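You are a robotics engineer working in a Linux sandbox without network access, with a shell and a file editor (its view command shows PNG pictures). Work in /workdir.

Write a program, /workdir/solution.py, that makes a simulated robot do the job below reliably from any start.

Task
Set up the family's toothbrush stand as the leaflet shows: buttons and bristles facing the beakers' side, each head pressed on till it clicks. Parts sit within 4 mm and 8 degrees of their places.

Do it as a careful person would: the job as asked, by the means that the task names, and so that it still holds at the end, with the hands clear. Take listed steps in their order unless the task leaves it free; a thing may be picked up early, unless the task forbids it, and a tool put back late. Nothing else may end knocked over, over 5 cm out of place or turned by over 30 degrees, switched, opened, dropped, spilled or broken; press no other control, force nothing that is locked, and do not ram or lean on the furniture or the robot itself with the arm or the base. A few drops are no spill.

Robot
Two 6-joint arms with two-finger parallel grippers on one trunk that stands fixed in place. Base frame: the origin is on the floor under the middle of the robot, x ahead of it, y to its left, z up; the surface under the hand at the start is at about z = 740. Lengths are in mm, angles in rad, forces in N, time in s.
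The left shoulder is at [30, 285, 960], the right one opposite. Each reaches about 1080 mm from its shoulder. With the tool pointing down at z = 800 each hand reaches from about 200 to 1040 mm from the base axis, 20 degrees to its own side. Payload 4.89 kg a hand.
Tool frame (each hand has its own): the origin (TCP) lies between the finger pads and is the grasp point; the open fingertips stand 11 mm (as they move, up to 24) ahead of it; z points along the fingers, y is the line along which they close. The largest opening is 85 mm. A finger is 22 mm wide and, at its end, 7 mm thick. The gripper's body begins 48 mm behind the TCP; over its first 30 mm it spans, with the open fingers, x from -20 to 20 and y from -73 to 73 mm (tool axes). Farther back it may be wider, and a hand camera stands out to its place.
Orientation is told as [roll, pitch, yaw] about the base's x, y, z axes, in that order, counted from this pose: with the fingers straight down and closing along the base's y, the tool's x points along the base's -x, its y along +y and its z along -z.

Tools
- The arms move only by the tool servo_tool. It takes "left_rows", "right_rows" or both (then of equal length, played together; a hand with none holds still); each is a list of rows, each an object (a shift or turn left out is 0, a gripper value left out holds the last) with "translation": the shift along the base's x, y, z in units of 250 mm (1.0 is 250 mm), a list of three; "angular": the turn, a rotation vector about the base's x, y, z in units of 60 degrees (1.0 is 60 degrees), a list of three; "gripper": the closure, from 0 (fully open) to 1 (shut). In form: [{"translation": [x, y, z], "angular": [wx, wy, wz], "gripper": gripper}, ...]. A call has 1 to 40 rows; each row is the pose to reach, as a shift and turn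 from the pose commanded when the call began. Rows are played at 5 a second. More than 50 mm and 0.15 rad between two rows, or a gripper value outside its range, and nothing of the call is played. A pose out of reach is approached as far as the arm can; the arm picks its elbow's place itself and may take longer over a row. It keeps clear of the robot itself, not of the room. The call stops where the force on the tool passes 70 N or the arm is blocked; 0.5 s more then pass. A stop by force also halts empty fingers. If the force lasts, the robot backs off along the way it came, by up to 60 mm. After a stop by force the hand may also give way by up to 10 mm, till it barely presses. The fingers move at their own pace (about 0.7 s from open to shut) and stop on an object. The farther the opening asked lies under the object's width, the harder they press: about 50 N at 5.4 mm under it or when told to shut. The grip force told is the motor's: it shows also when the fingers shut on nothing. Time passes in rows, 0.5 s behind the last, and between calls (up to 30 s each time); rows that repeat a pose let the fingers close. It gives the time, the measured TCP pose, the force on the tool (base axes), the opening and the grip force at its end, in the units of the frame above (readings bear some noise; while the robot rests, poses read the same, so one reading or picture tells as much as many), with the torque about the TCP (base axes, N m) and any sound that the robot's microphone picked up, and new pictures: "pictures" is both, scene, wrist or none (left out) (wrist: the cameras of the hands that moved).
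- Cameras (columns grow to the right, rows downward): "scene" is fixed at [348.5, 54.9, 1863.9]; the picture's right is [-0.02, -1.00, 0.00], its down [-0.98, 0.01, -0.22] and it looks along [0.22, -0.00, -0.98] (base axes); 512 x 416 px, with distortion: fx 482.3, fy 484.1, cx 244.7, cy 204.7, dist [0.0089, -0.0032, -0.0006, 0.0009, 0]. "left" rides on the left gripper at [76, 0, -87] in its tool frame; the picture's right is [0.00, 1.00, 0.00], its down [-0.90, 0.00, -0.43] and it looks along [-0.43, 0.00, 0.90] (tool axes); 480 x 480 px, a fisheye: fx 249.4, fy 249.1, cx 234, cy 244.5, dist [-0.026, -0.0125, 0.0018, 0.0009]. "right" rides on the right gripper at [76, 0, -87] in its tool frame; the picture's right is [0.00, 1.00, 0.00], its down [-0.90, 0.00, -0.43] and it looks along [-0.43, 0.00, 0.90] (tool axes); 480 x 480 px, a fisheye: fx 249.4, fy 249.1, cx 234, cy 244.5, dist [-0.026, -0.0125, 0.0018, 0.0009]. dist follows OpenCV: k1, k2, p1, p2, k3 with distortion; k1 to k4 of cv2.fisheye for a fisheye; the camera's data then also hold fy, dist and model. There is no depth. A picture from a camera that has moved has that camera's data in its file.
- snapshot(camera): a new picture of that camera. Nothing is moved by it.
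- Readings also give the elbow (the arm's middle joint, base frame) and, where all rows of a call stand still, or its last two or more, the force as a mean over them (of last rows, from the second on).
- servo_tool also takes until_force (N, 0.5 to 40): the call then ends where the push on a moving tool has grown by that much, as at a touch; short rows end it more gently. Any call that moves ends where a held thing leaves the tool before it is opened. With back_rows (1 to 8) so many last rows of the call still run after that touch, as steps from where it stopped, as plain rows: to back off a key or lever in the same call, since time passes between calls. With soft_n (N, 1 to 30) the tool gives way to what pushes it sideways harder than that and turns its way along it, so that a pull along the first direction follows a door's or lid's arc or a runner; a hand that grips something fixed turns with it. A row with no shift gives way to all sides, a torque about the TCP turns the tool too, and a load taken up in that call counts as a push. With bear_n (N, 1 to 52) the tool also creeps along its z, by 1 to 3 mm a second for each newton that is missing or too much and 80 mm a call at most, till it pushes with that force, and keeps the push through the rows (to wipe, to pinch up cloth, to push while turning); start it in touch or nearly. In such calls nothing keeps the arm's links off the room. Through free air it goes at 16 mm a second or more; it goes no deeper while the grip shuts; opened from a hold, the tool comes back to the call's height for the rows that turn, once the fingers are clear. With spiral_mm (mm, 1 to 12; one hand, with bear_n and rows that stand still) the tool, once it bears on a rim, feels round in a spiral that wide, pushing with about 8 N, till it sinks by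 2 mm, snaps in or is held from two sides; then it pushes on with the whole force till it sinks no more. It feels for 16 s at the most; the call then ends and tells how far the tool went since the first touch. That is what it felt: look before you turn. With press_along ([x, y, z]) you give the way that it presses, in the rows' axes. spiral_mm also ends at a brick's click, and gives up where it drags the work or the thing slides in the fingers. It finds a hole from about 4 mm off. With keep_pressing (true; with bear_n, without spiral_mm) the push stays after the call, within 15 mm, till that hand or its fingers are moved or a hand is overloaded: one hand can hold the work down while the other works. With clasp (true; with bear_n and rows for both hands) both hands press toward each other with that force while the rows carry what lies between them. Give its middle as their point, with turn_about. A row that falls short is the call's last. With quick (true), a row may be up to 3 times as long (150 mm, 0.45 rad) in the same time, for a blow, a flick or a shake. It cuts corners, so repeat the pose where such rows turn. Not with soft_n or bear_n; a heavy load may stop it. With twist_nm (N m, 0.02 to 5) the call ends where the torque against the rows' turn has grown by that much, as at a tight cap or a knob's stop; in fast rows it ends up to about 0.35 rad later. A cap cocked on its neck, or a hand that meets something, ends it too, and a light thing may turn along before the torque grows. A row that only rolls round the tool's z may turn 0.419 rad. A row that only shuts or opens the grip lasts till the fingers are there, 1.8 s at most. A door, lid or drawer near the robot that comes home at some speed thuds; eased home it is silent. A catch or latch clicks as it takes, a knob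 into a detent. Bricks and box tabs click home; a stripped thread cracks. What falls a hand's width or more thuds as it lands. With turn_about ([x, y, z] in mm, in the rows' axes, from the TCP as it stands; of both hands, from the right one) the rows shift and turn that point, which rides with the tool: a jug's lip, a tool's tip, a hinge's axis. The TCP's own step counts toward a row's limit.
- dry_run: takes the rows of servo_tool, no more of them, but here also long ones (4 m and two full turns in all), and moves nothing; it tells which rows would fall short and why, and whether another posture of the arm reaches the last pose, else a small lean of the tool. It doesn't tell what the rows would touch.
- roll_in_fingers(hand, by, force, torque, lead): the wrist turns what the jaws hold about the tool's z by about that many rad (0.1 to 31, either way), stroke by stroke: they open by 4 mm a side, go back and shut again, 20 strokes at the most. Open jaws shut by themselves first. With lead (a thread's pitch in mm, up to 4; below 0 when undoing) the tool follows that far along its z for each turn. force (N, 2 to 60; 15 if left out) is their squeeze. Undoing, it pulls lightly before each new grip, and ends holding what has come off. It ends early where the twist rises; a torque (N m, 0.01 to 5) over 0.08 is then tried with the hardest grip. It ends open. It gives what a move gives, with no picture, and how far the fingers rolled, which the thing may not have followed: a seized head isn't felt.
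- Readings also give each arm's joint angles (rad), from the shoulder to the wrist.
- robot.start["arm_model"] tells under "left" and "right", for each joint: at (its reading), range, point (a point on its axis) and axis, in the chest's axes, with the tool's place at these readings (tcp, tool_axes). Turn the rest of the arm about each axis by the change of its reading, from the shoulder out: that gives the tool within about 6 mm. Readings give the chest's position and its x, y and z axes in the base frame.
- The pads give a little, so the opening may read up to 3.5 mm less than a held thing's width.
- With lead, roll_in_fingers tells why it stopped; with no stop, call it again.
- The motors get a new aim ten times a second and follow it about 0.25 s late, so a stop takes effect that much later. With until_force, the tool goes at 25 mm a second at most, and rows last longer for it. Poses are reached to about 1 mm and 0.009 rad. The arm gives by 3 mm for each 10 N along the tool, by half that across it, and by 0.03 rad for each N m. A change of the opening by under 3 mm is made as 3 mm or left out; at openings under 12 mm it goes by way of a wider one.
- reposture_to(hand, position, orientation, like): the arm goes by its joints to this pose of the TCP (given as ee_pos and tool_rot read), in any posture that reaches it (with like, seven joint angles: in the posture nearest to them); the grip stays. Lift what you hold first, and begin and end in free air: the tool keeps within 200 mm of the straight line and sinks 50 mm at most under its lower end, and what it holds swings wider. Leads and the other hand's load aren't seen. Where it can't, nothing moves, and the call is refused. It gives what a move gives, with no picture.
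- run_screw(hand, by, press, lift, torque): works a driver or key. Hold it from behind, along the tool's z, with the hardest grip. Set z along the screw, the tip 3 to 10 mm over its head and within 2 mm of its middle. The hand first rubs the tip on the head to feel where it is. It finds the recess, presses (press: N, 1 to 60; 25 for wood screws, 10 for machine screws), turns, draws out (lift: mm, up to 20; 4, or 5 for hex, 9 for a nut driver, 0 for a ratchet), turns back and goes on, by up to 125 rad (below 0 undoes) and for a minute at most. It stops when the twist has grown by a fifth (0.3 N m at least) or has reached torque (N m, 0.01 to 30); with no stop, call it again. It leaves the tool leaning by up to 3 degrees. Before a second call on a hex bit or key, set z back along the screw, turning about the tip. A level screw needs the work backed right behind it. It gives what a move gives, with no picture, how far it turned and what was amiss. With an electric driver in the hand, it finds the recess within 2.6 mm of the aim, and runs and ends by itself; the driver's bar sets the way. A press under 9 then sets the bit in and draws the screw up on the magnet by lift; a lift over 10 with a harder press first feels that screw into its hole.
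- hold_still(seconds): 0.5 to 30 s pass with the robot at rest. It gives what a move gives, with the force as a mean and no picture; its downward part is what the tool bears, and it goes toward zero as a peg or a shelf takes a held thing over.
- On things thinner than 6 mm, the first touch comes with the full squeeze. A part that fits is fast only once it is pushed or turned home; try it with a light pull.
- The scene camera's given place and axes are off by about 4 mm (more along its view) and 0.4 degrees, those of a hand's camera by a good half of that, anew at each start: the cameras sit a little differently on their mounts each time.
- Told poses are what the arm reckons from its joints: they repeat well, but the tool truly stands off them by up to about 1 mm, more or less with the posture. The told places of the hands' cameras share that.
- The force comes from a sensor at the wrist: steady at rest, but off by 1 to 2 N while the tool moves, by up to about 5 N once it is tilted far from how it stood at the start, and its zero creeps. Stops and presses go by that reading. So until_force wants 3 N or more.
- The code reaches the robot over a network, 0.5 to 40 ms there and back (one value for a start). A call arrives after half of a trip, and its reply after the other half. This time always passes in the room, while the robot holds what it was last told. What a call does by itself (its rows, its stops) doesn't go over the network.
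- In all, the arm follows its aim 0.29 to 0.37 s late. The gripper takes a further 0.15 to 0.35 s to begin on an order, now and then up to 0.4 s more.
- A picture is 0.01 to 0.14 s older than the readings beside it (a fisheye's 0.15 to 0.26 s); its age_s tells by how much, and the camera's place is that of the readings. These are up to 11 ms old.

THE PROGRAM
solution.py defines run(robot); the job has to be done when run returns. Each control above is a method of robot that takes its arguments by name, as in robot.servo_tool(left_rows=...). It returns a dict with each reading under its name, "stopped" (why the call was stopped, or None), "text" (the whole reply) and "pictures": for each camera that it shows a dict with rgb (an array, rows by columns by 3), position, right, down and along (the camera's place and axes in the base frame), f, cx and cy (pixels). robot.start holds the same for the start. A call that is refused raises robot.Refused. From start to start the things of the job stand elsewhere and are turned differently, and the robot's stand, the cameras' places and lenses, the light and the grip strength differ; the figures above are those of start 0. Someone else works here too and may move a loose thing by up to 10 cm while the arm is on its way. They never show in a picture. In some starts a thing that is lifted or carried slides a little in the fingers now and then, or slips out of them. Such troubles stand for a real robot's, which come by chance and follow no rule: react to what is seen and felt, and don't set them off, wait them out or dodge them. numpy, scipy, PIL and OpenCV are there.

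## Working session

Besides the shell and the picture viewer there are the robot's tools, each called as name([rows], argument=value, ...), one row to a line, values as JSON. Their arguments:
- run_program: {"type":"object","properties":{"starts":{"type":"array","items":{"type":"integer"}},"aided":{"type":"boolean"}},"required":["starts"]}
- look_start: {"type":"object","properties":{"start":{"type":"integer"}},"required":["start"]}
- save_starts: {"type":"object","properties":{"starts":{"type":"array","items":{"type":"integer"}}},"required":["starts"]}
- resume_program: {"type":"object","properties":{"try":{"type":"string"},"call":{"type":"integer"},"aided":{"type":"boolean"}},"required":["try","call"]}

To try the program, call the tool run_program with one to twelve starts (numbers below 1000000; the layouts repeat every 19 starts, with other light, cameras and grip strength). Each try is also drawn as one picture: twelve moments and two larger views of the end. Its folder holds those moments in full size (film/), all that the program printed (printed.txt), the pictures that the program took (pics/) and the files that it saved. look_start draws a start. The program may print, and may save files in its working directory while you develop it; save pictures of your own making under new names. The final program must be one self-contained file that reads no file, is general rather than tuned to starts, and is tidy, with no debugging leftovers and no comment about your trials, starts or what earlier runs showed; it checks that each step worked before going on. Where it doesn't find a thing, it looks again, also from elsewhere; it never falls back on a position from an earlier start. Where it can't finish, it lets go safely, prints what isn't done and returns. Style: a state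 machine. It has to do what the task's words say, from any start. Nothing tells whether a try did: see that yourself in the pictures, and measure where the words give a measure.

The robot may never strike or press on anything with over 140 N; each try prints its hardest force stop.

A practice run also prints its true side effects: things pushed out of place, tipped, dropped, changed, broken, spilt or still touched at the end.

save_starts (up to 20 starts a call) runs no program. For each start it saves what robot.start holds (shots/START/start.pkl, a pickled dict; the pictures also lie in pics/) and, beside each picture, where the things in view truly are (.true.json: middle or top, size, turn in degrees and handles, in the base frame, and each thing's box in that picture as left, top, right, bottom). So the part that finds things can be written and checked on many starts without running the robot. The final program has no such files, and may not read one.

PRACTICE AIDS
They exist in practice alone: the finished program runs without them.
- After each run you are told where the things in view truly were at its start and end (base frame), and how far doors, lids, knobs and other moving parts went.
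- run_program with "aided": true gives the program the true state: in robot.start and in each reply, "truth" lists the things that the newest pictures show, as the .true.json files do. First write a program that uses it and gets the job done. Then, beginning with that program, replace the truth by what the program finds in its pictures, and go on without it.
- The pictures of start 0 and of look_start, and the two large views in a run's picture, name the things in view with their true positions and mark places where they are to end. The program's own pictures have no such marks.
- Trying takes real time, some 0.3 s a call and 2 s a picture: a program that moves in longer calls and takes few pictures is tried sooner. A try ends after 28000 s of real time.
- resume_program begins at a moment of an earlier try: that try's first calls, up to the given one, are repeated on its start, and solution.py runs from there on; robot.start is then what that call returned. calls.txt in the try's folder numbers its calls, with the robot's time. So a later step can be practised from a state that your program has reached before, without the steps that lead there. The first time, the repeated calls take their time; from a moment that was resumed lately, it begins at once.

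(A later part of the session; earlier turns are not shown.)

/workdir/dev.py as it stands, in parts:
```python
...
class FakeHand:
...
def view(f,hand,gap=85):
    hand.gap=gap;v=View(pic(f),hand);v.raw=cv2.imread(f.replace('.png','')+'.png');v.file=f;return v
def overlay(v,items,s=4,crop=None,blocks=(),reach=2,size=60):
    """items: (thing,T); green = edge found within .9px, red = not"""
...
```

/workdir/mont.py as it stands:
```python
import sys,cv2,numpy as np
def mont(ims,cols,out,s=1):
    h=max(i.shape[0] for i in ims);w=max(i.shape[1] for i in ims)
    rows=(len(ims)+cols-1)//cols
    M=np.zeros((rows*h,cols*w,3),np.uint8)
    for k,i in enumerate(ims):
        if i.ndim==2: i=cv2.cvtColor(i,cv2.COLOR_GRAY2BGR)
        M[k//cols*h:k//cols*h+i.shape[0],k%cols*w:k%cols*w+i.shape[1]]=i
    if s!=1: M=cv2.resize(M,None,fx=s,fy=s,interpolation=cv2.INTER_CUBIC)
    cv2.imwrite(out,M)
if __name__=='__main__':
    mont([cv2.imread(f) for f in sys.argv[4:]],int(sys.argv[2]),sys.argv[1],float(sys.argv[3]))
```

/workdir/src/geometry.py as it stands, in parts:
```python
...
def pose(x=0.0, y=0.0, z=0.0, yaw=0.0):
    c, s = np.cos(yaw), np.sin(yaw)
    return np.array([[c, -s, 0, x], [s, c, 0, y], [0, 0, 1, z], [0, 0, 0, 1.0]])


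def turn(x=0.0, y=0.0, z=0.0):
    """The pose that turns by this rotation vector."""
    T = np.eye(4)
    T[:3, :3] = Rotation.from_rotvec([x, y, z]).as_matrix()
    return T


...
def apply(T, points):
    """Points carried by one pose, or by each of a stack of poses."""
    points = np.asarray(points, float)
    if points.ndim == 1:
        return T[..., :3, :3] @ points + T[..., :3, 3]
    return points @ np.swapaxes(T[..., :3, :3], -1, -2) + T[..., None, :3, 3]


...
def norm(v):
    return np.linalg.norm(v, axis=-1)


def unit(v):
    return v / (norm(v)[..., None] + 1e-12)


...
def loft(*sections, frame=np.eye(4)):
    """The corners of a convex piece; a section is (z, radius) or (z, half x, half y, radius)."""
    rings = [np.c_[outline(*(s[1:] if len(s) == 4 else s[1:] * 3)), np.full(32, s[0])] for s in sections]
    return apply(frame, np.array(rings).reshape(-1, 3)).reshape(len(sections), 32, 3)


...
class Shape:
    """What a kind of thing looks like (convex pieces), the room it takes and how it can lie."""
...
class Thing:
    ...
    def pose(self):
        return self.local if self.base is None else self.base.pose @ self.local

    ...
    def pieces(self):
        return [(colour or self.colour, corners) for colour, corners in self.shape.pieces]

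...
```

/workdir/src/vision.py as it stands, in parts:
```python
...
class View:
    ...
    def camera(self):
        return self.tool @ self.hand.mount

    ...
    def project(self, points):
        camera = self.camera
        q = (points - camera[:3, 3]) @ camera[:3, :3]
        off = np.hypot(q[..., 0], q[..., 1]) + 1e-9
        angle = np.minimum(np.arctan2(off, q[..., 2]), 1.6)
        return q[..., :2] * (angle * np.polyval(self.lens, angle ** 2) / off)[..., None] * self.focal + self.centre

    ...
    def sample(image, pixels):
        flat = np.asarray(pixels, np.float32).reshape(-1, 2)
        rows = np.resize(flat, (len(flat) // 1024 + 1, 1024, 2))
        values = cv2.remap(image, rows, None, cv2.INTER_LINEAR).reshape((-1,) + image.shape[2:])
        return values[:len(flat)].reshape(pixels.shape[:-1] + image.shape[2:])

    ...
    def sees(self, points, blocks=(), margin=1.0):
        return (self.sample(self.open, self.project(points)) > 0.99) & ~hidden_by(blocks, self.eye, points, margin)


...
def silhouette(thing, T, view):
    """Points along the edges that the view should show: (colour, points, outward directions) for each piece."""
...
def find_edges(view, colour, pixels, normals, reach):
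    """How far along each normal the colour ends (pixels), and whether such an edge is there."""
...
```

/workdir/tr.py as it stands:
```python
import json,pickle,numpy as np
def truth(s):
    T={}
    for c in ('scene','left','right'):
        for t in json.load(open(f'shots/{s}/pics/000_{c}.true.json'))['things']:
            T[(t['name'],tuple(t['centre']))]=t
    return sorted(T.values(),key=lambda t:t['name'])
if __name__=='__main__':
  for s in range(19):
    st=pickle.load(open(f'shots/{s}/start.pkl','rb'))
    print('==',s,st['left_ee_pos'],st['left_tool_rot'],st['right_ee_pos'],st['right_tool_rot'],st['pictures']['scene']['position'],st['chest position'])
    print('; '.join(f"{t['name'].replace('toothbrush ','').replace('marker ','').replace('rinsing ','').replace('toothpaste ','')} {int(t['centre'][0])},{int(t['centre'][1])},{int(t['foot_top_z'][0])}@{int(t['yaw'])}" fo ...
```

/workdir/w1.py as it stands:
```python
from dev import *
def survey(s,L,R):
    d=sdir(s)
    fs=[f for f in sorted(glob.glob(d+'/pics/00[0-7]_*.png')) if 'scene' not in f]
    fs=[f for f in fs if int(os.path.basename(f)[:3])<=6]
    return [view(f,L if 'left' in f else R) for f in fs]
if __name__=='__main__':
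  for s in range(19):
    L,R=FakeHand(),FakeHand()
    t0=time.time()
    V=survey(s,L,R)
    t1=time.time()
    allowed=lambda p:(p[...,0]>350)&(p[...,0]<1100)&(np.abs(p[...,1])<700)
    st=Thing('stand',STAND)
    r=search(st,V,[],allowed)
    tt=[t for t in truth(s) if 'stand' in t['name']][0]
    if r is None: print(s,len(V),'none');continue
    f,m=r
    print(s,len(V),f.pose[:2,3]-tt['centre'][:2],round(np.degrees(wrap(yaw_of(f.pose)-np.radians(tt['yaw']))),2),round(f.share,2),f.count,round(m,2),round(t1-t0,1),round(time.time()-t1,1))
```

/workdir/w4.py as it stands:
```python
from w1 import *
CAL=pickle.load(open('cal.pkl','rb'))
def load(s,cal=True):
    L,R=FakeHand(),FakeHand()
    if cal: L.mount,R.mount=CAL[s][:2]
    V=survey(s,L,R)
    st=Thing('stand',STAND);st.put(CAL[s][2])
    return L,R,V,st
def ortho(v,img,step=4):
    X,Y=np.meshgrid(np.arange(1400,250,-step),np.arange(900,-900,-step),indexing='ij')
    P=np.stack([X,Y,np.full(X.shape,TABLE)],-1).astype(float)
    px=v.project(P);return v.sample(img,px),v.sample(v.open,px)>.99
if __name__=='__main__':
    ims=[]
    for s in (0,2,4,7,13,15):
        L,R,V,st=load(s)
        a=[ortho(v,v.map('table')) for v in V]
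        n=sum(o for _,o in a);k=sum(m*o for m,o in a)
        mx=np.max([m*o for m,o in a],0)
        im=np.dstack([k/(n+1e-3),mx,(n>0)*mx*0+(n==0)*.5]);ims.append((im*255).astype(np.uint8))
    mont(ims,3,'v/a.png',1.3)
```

View /workdir/v/a.png

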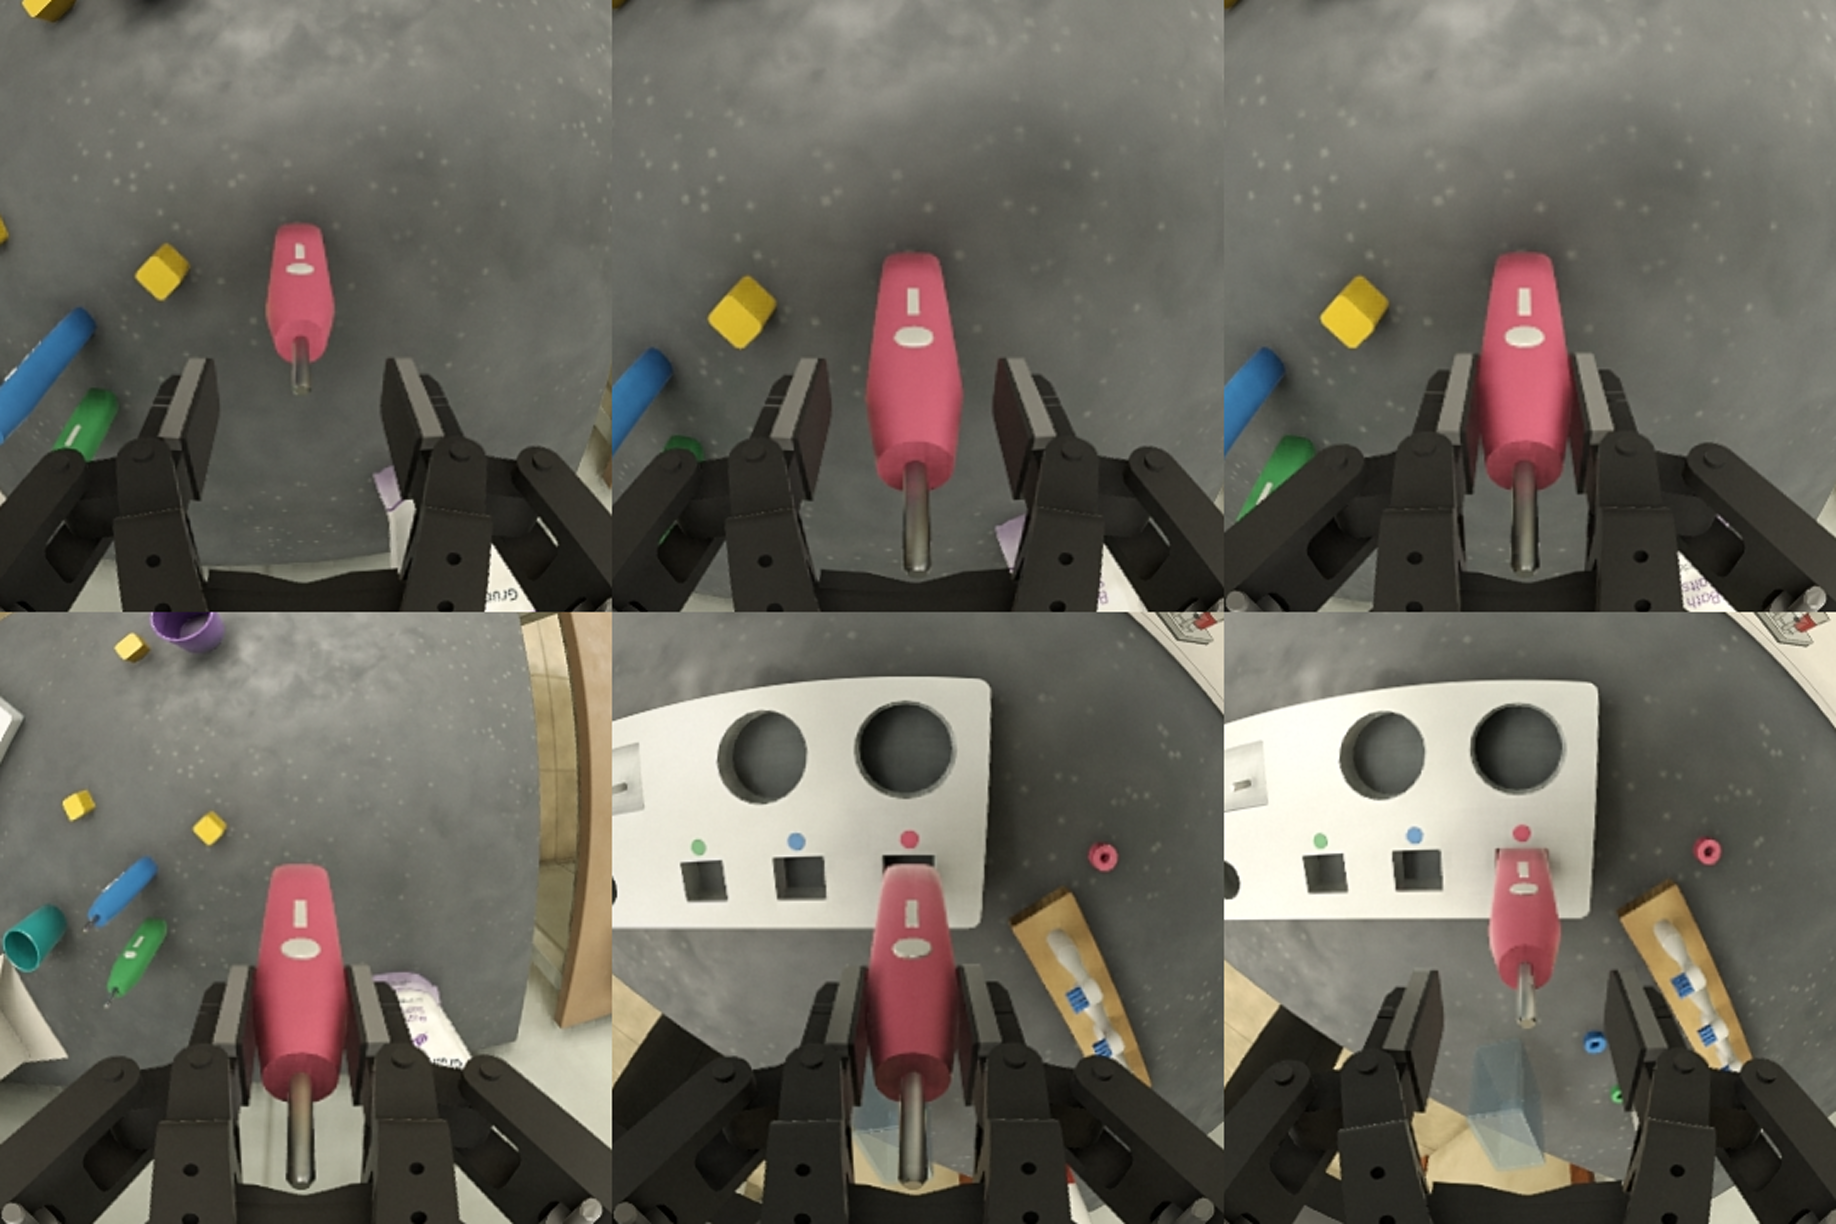

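```bash
cd /workdir && python -c "
from tr import truth
import numpy as np
for n in ('toothbrush handle','brush head','tube','hood','cover'):
    y=[int(t['yaw']) for s in range(19) for t in truth(s) if n in t['name']]
    print(n,sorted(set(y)) if n in('toothbrush handle','brush head') else (min(y),max(y)))
"
cat > sf.py <<'EOF'
"""offline shape fitting"""
from w4 import *
from scipy.optimize import least_squares
def hull_dist(corners,eye,rays):
    a=unit(corners.mean(0)-eye);r=unit(np.cross(a,[.3,.5,.8]));A=np.array([r,np.cross(a,r),a]).T
    fl=lambda d:(d@A)[:,:2]/(d@A)[:,2:]*250
    c=fl(corners-eye);h=c[cv2.convexHull(c.astype(np.float32),returnPoints=False)[:,0]]
    e=np.roll(h,-1,0)-h;n=unit(np.c_[e[:,1],-e[:,0]]);n*=np.sign(np.sum(n*(h-h.mean(0)),1))[:,None]
    return (fl(rays)@n.T-np.sum(n*h,1)).max(1)
def rays_of(v,px):
    q=(px-v.centre)/v.focal;ang=b=norm(q)+1e-9
    for _ in range(8): ang=b/np.polyval(v.lens,ang**2)
    return np.c_[q*(np.sin(ang)/b)[:,None],np.cos(ang)]@v.camera[:3,:3].T
def shapefit(make,p0,sig,inst,iters=3,reach=3):
    """inst: (colour,T,views,blocks,posesigma6)"""
    p0=np.array(p0,float);sig=np.array(sig,float);n=len(p0);x=np.r_[p0,0,np.zeros(6*len(inst))]
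    Tof=lambda x,i:inst[i][1]@pose(*x[n+1+6*i:n+4+6*i])@turn(*x[n+4+6*i:n+7+6*i])
    for it in range(iters):
        obs=[];sh=make(*x[:n])
        for i,(c,T0,views,blocks,_) in enumerate(inst):
            t=Thing('x',sh,c);T=Tof(x,i)
            for v in views:
                for k,(col,P,O) in enumerate(silhouette(t,T,v)[:len(sh.pieces)]):
                    ok=v.sees(P,blocks) if len(P) else np.zeros(0,bool)
                    if ok.sum()<3: continue
                    P,O=P[ok],O[ok];px=v.project(P)
                    sl=v.project(P[:,None]+.1*np.eye(3))-px[:,None]
                    N=unit(np.einsum("kij,ki->kj",np.linalg.pinv(sl).transpose(0,2,1),O))
                    off,f=find_edges(v,col,px,N,reach if it<iters-1 else 2)
                    if f.sum(): obs.append((i,k,v.eye,rays_of(v,(px+N*off[:,None])[f])))
        S=np.r_[sig,.5,np.concatenate([q[4] for q in inst])];X0=np.r_[p0,0,np.zeros(6*len(inst))]
        def res(x):
            sh=make(*x[:n]);Ts=[Tof(x,i) for i in range(len(inst))]
            r=np.concatenate([hull_dist(apply(Ts[i],sh.pieces[k][1].reshape(-1,3)),e,R)-x[n] for i,k,e,R in obs])
            return np.r_[r/np.sqrt(1+(r/1.)**2/2)/.8,(x-X0)/S]
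        def jac(x):
            r0=res(x);J=np.zeros((len(r0),len(x)));own=np.concatenate([np.full(len(R),i) for i,k,e,R in obs])
            for j in range(n+1):
                d=np.zeros(len(x));d[j]=.1;J[:,j]=(res(x+d)-res(x-d))/.2
            for j in range(6):
                d=np.zeros(len(x));h=.05 if j<3 else .002;d[n+1+j::6]=h;g=(res(x+d)-r0)/h
                J[np.arange(len(own)),n+1+6*own+j]=g[:len(own)]
            J[len(own):]=np.diag(1/S);return r0,J,len(own)
        for _ in range(4):
            r,J,m=jac(x);x=x-np.linalg.lstsq(J,r,rcond=None)[0]
        print(it,m,'rms',np.sqrt(np.mean(r[:m]**2)).round(3),x[:n].round(2),'bias',x[n].round(2))
    return make(*x[:n]),[Tof(x,i) for i in range(len(inst))],x
def hands0():
    L,R=FakeHand(),FakeHand();L.mount,R.mount=CAL[0][:2];return L,R
def vw(run,n,gap=85):
    L,R=hands0();f=glob.glob(f'runs/{run:03d}_start0/pics/{n:03d}_*t.png')[0];return view(f,L if 'left' in f else R,gap)
def tpose(t): return pose(t['centre'][0],t['centre'][1],t['foot_top_z'][0],np.radians(t['yaw']))
TAB=(1,1,.3,1e-4,1e-4,.01)
def instances(name,starts,maxd=480):
    out=[]
    for s in starts:
        L,R,V,st=load(s)
        for t in truth(s):
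            if name in t['name']:
                c=t['name'].split()[0];out.append((c,tpose(t),[v for v in V if norm(v.eye-t['centre'])<maxd],st.blocks(),TAB))
    return out
EOF
cat > s1.py <<'EOF'
from sf import *
def make(x0,y0,z1,r,z2,x3,y3,r3,z3):
    return Shape([(None,loft((0,x0,y0,r*x0/14),(z1,14,12,r),(z2,14,12,r),(z3,x3,y3,r3)))],HANDLE.blocks,2)
inst=instances('toothbrush handle',(0,1,5,9))
t=[t for t in truth(0) if 'pink tooth' in t['name']][0]
inst.append(('pink',tpose(t),[vw(8,6,60),vw(8,8,60)],[],TAB))
sh,Ts,x=shapefit(make,[13,11,6,7,105,9,8,7,130],[2,2,5,3,10,3,3,3,5],inst)
th=Thing('h',sh,'pink')
mont([overlay(v,[(th,Ts[-1])],s=4,crop=Ts[-1][:3,3]+[0,0,90],size=95) for v in inst[-1][2]],2,'v/a.png',1)
EOF
python s1.py
```

```text
toothbrush handle [-132, -129, -122, -121, -116, -115, -114, -113, -111, -110, -109, -108, -106, -101, -99, -98, -95, -94, -92, -91, -90, -88, -86, -85, -84, -83, -81, -80, -76, -74, -73, -72, -68, -66, -64, -63, -62, -59, -53, -51, -50, -48]
brush head [-118, -117, -112, -106, -104, -97, -95, -94, -90, -89, -88, -86, -81, -71, -55]
tube (-147, 179)
hood (-178, 171)
cover (-173, 165)
0 3752 rms 0.463 [ 12.47  10.67   4.05   8.19 102.01   9.16   8.86   8.11 130.17] bias 0.01
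1 3742 rms 0.46 [ 11.99  10.11   3.52   8.2  101.61   9.15   8.95   8.26 130.19] bias 0.01
2 3705 rms 0.416 [ 11.81  10.01   3.38   8.23 101.48   9.19   8.97   8.34 130.08] bias 0.0
```

View /workdir/v/a.png

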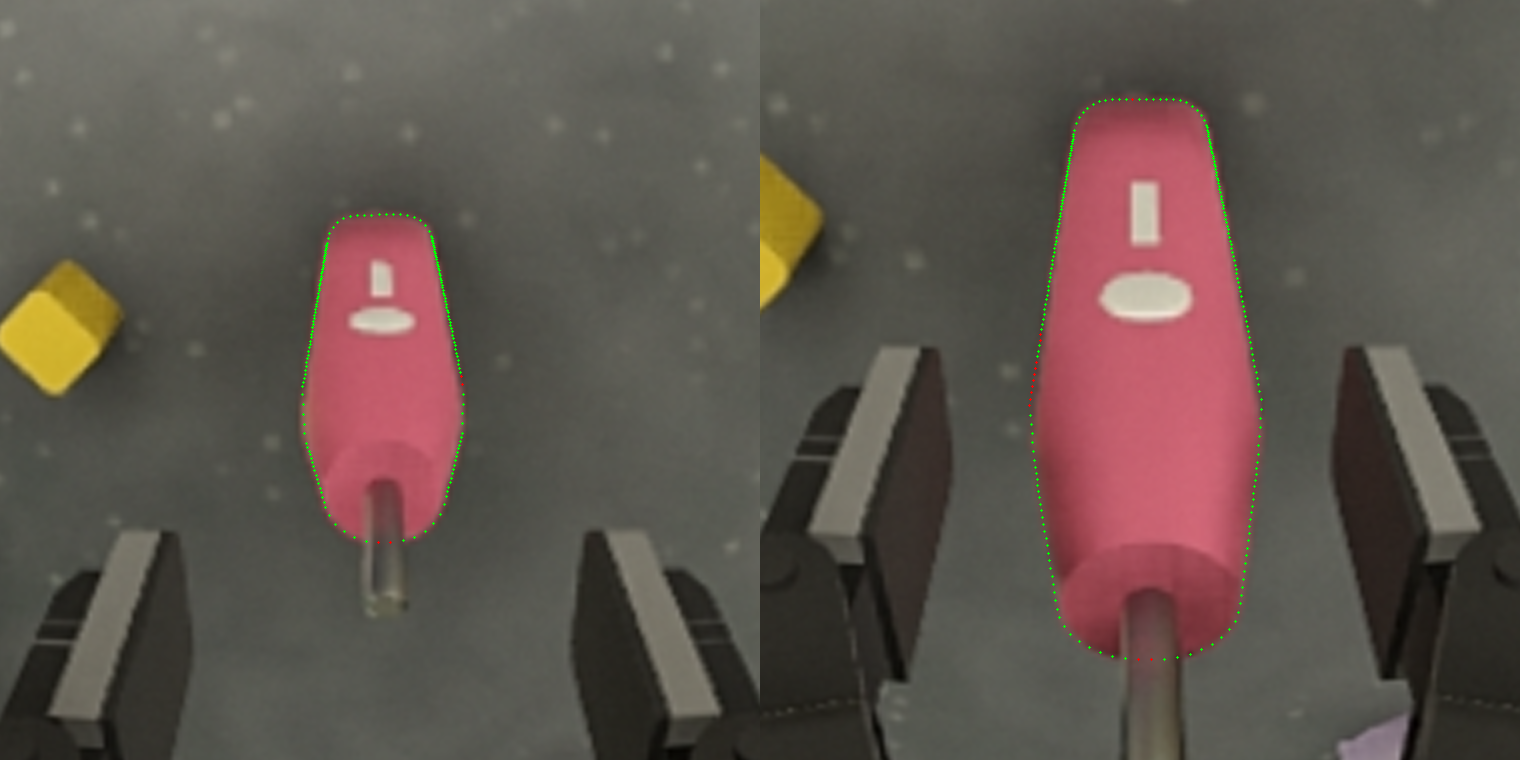

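```bash
cd /workdir && cat >> s1.py <<'EOF'
T=Ts[-1];v=inst[-1][2][1]
X,Z=np.meshgrid(np.arange(-15,15,.1),np.arange(110,40,-.1))
for y in (-12,-13):
    im=v.sample(v.map('pale'),v.project(apply(T,np.stack([X,np.full(X.shape,y),Z],-1))))
    n,l,stt,c=cv2.connectedComponentsWithStats((im>.5).astype(np.uint8))
    for k in range(1,n):
        if stt[k,4]>500: print(y,X[l==k].min(),X[l==k].max(),Z[l==k].min(),Z[l==k].max())
EOF
python s1.py | tail -4
python -c "
from dev import *
fs=[glob.glob(f'runs/{r:03d}_start0/pics/{n:03d}_*t.png')[0] for r,n in ((8,47),(8,49),(8,51),(8,72),(8,85),(8,88),(8,90),(8,110),(8,126),(8,128),(8,130),(8,149))]
mont([cv2.imread(f)[130:400,100:370] for f in fs],4,'v/a.png',1.7)
"
```

```text
-12 -5.800000000000033 5.3999999999999275 81.60000000000161 93.90000000000092
-12 -2.100000000000046 1.599999999999941 49.900000000003416 72.30000000000214
-13 -5.700000000000033 5.299999999999926 83.5000000000015 95.60000000000082
-13 -2.000000000000046 1.599999999999941 52.30000000000328 74.40000000000202
```

View /workdir/v/a.png

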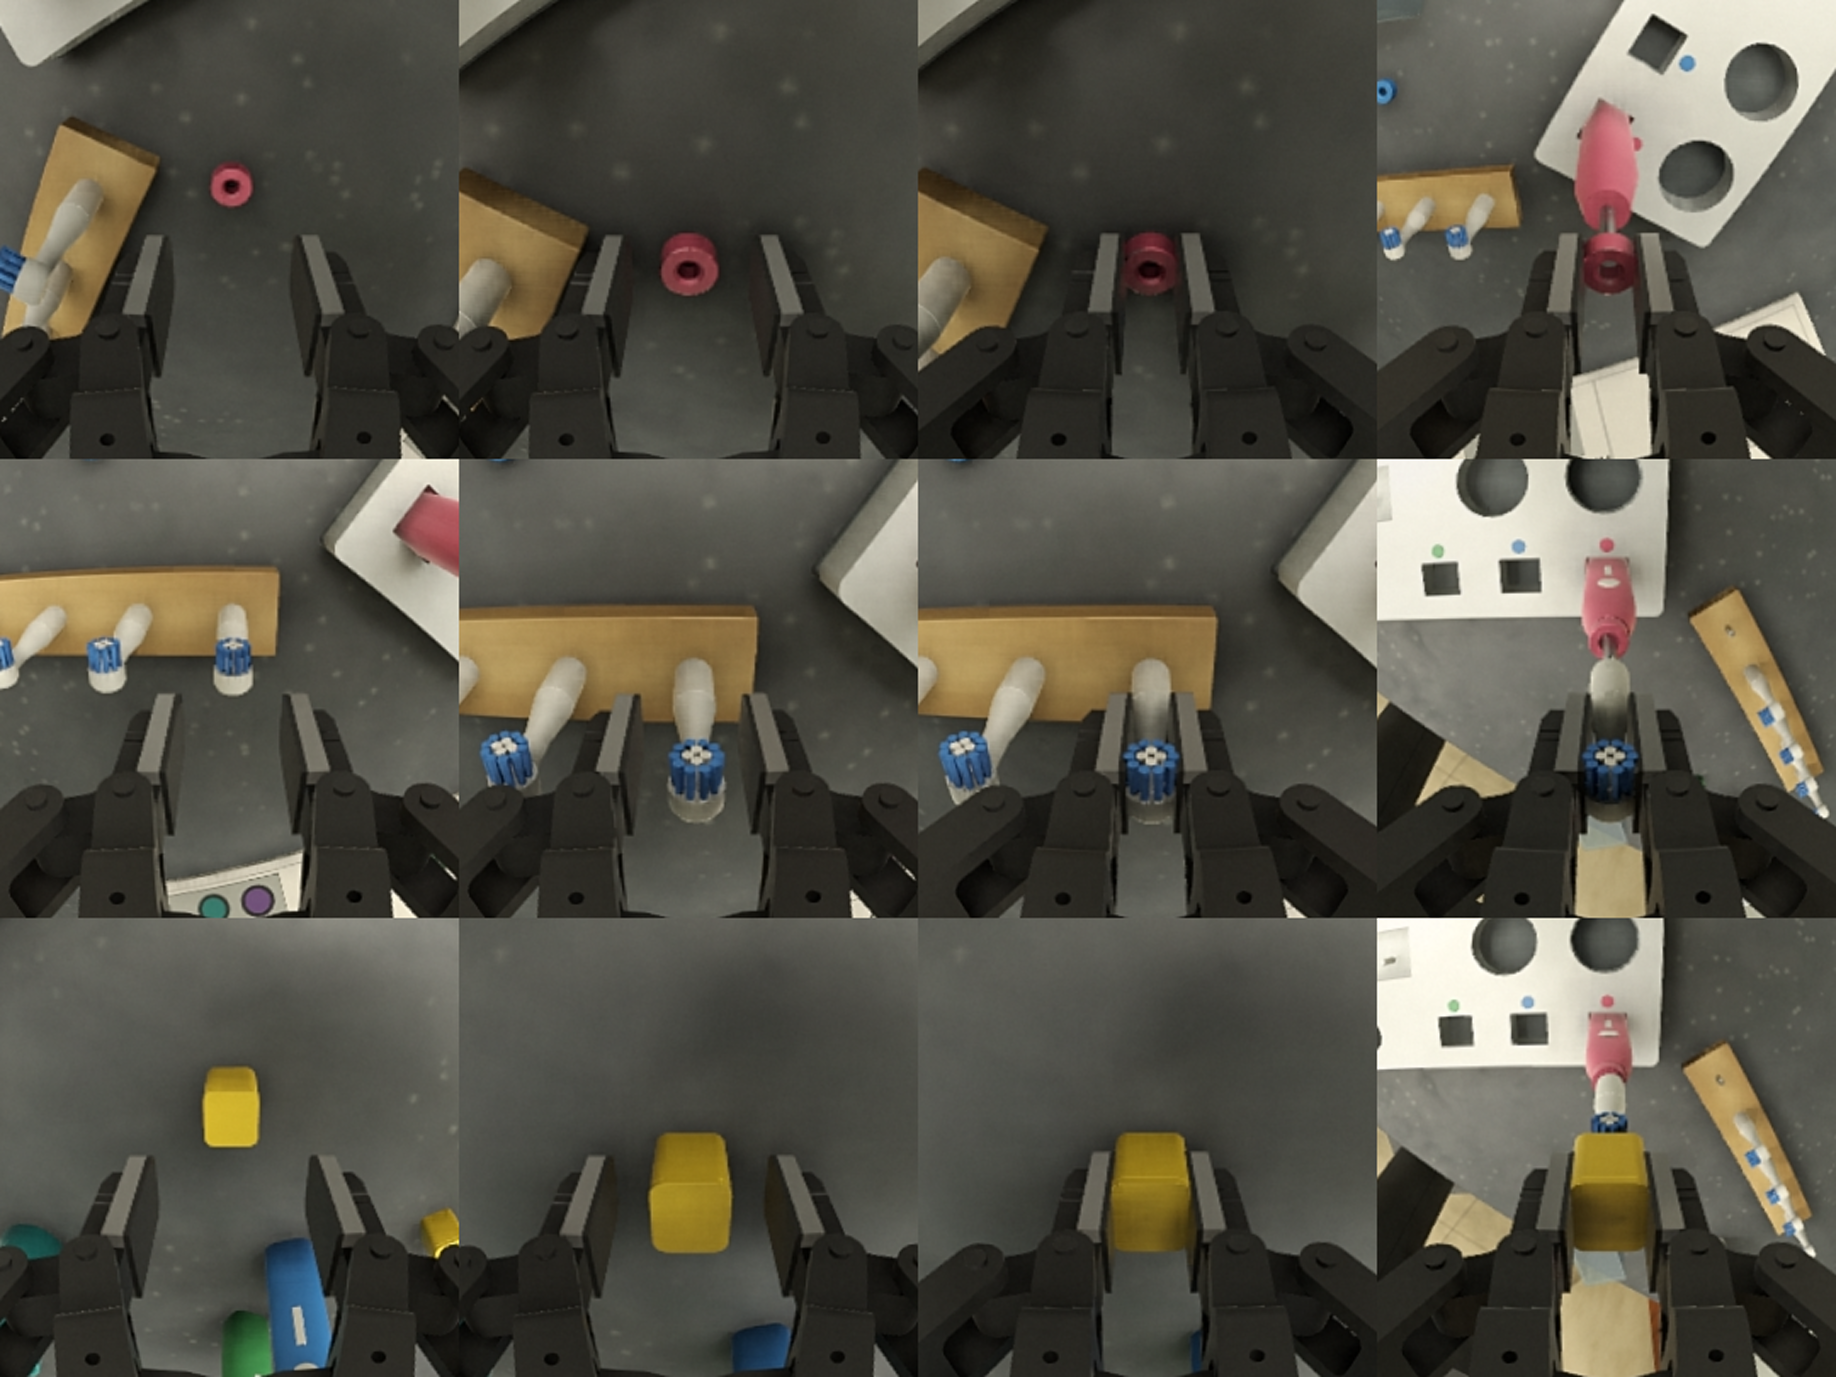

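```bash
cd /workdir && cat > s2.py <<'EOF'
from sf import *
T0=truth(0);g=lambda n:[t for t in T0 if n in t['name']]
ims=[]
def show(sh,c,T,vs,size=50):
    for v in vs: ims.append(cv2.resize(overlay(v,[(Thing('x',sh,c),T)],s=4,crop=apply(T,sh.middle),size=size),(440,440),interpolation=cv2.INTER_AREA))
print('ring')
inst=instances('marker',(0,1))+[('pink',tpose(g('pink marker')[0]),[vw(8,47,45),vw(8,49,45)],[],TAB)]
sh,Ts,x=shapefit(lambda r,h:Shape([(None,loft((0,r),(h,r)))],[],0),[8,9],[1,1],inst);show(sh,'pink',Ts[-1],inst[-1][2][1:],35)
print('cover')
c=min(g('cover'),key=lambda t:norm(np.array(t['centre'])-vw(8,128).tool[:3,3]))
inst=instances('cover',(0,1))+[('y',tpose(c),[vw(8,126,48),vw(8,128,48)],[],TAB)]
sh,Ts,x=shapefit(lambda a,b,r,h,e:Shape([("yellow",loft((0,a,b,r),(h-1.5,a,b,r),(h,a-e,b-e,r)))],[],2),[10.5,12,3,27,1],[1,1,2,1,1],inst);show(sh,'y',Ts[-1],inst[-1][2][1:])
print('head')
def head(r0,z1,z2,r1,zf,yb,yf,rf,yt,rb):
    F=pose(z=zf)@turn(x=90*DEG)
    return Shape([("pale",loft((0,r0),(z1,r0),(z2,r1))),("pale",loft((z2,r1),(56,r1))),("pale",loft((yb,rf),(yf,rf),frame=F)),("bristle",loft((yf,rb),(yt,rb),frame=F))],[],1)
inst=[(c,T,v,b,TAB) for c,T,v,b,_ in instances('brush head',(0,1,5),400)]+[('y',tpose(g('brush head')[0]),[vw(8,85,30),vw(8,88,30)],[],TAB)]
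sh,Ts,x=shapefit(head,[6.75,22,34,3.75,62,-4,4,7,13,6.5],[1,5,5,1,1,2,2,1,2,1],inst);show(sh,'y',Ts[-1],inst[-1][2],60)
print('beaker')
inst=instances('rinsing',(0,1,2))
sh,Ts,x=shapefit(lambda a,b,h:Shape([(None,loft((0,a),(h,b)))],[],0),[23,27,80],[2,1,1],inst);show(sh,inst[0][0],Ts[0],inst[0][2][:1])
print('hood')
inst=instances('hood',range(8))
sh,Ts,x=shapefit(lambda a,b,r,h:Shape([("glass",loft((0,a,b,r),(h,a,b,r)))],[],2),[37,20,2,78],[1,1,2,1],inst);show(sh,inst[0][0],Ts[0],inst[0][2][:1])
print('tube')
inst=instances('tube',range(10))
def tube(rc,z0,r0,z1,x1,y1,x2,y2):
    return Shape([("red",loft((z0,r0),(z1,x1,y1,y1))),("pale",loft((z1,x1,y1,y1),(132,x2,y2,y2))),("pale",loft((0,rc),(z0-2,rc)))],[],2)
sh,Ts,x=shapefit(tube,[13,24,16,78,20,9.5,24,1],[2,5,1,10,2,3,1,1],inst,iters=4,reach=5);show(sh,inst[0][0],Ts[0],inst[0][2][:2])
mont(ims,4,'v/a.png',1)
EOF
python s2.py
```

```text
ring
0 316 rms 0.578 [8.36 9.19] bias 0.2
1 329 rms 0.571 [8.36 9.27] bias 0.19
2 331 rms 0.553 [8.34 9.26] bias 0.19
cover
0 699 rms 0.363 [10.63 11.9   4.42 27.51 -0.15] bias -0.05
1 707 rms 0.324 [10.64 11.93  4.47 27.57 -0.16] bias -0.07
2 709 rms 0.304 [10.65 11.95  4.52 27.61 -0.14] bias -0.07
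head
0 297 rms 0.657 [ 6.83 21.9  31.19  5.24 60.57 -4.82  3.24  7.34 11.15  6.6 ] bias -0.47
1 402 rms 0.704 [ 6.57 23.46 31.37  5.11 61.73 -3.47  3.97  6.91 12.4   6.13] bias -0.05
2 384 rms 0.639 [ 6.61 23.21 32.    5.11 61.7  -3.56  3.88  6.94 12.29  6.13] bias -0.12
beaker
0 1385 rms 0.761 [23.99 27.92 78.2 ] bias -0.96
1 1391 rms 0.741 [23.9  27.92 77.9 ] bias -0.9
2 1367 rms 0.666 [24.12 27.94 77.9 ] bias -0.86
hood
0 2293 rms 0.734 [39.47 22.66  8.15 79.04] bias -1.85
1 2286 rms 0.688 [39.2  22.38  8.21 78.69] bias -1.55
2 2126 rms 0.604 [38.74 21.9   7.89 78.2 ] bias -1.11
tube
0 3283 rms 0.551 [13.83 28.62 15.33 83.59 19.75  9.03 24.72  1.6 ] bias -0.21
1 3086 rms 0.564 [13.74 28.65 15.27 82.91 19.72  8.9  24.65  1.6 ] bias -0.19
2 3095 rms 0.564 [13.76 28.61 15.29 82.9  19.72  8.94 24.68  1.61] bias -0.2
3 3090 rms 0.518 [13.79 28.85 15.47 82.88 19.75  9.02 24.68  1.62] bias -0.21
```

View /workdir/v/a.png

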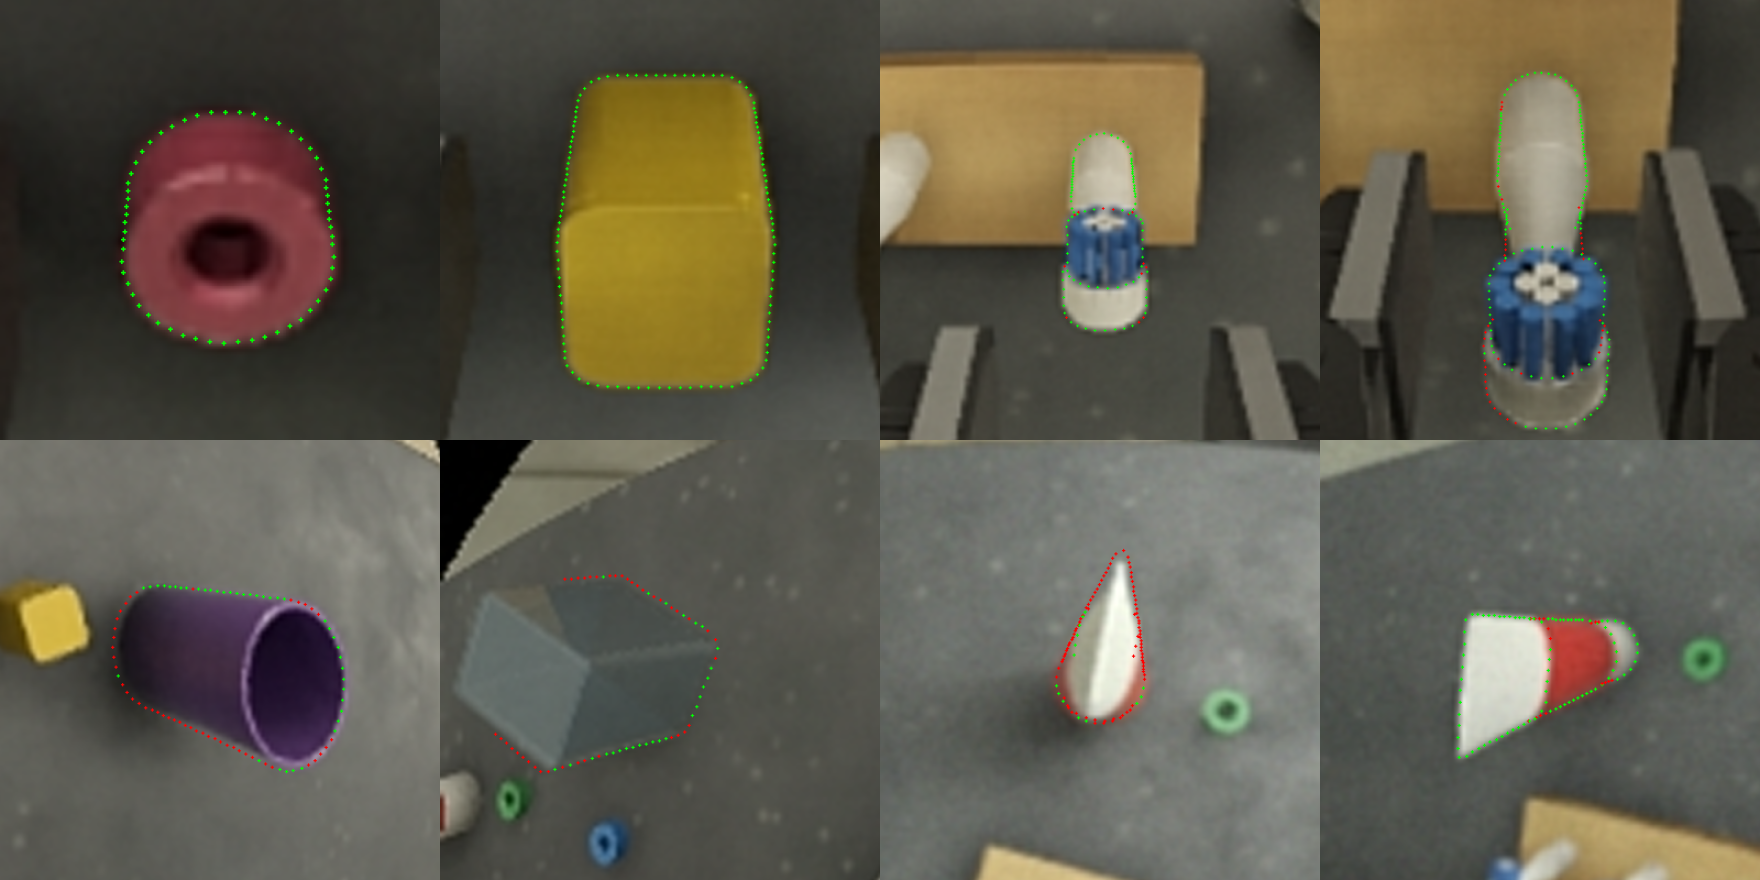

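```bash
cd /workdir && python -c "
from dev import *
fs=[glob.glob(f'runs/{r:03d}_start0/pics/{n:03d}_*t.png')[0] for r,n in ((9,185),(9,188),(9,190),(9,194),(9,196),(9,200),(9,209),(9,215),(9,230),(9,236))]
mont([cv2.imread(f)[60:440,50:430] for f in fs],5,'v/a.png',1)
"
```

```text
(no output)
```

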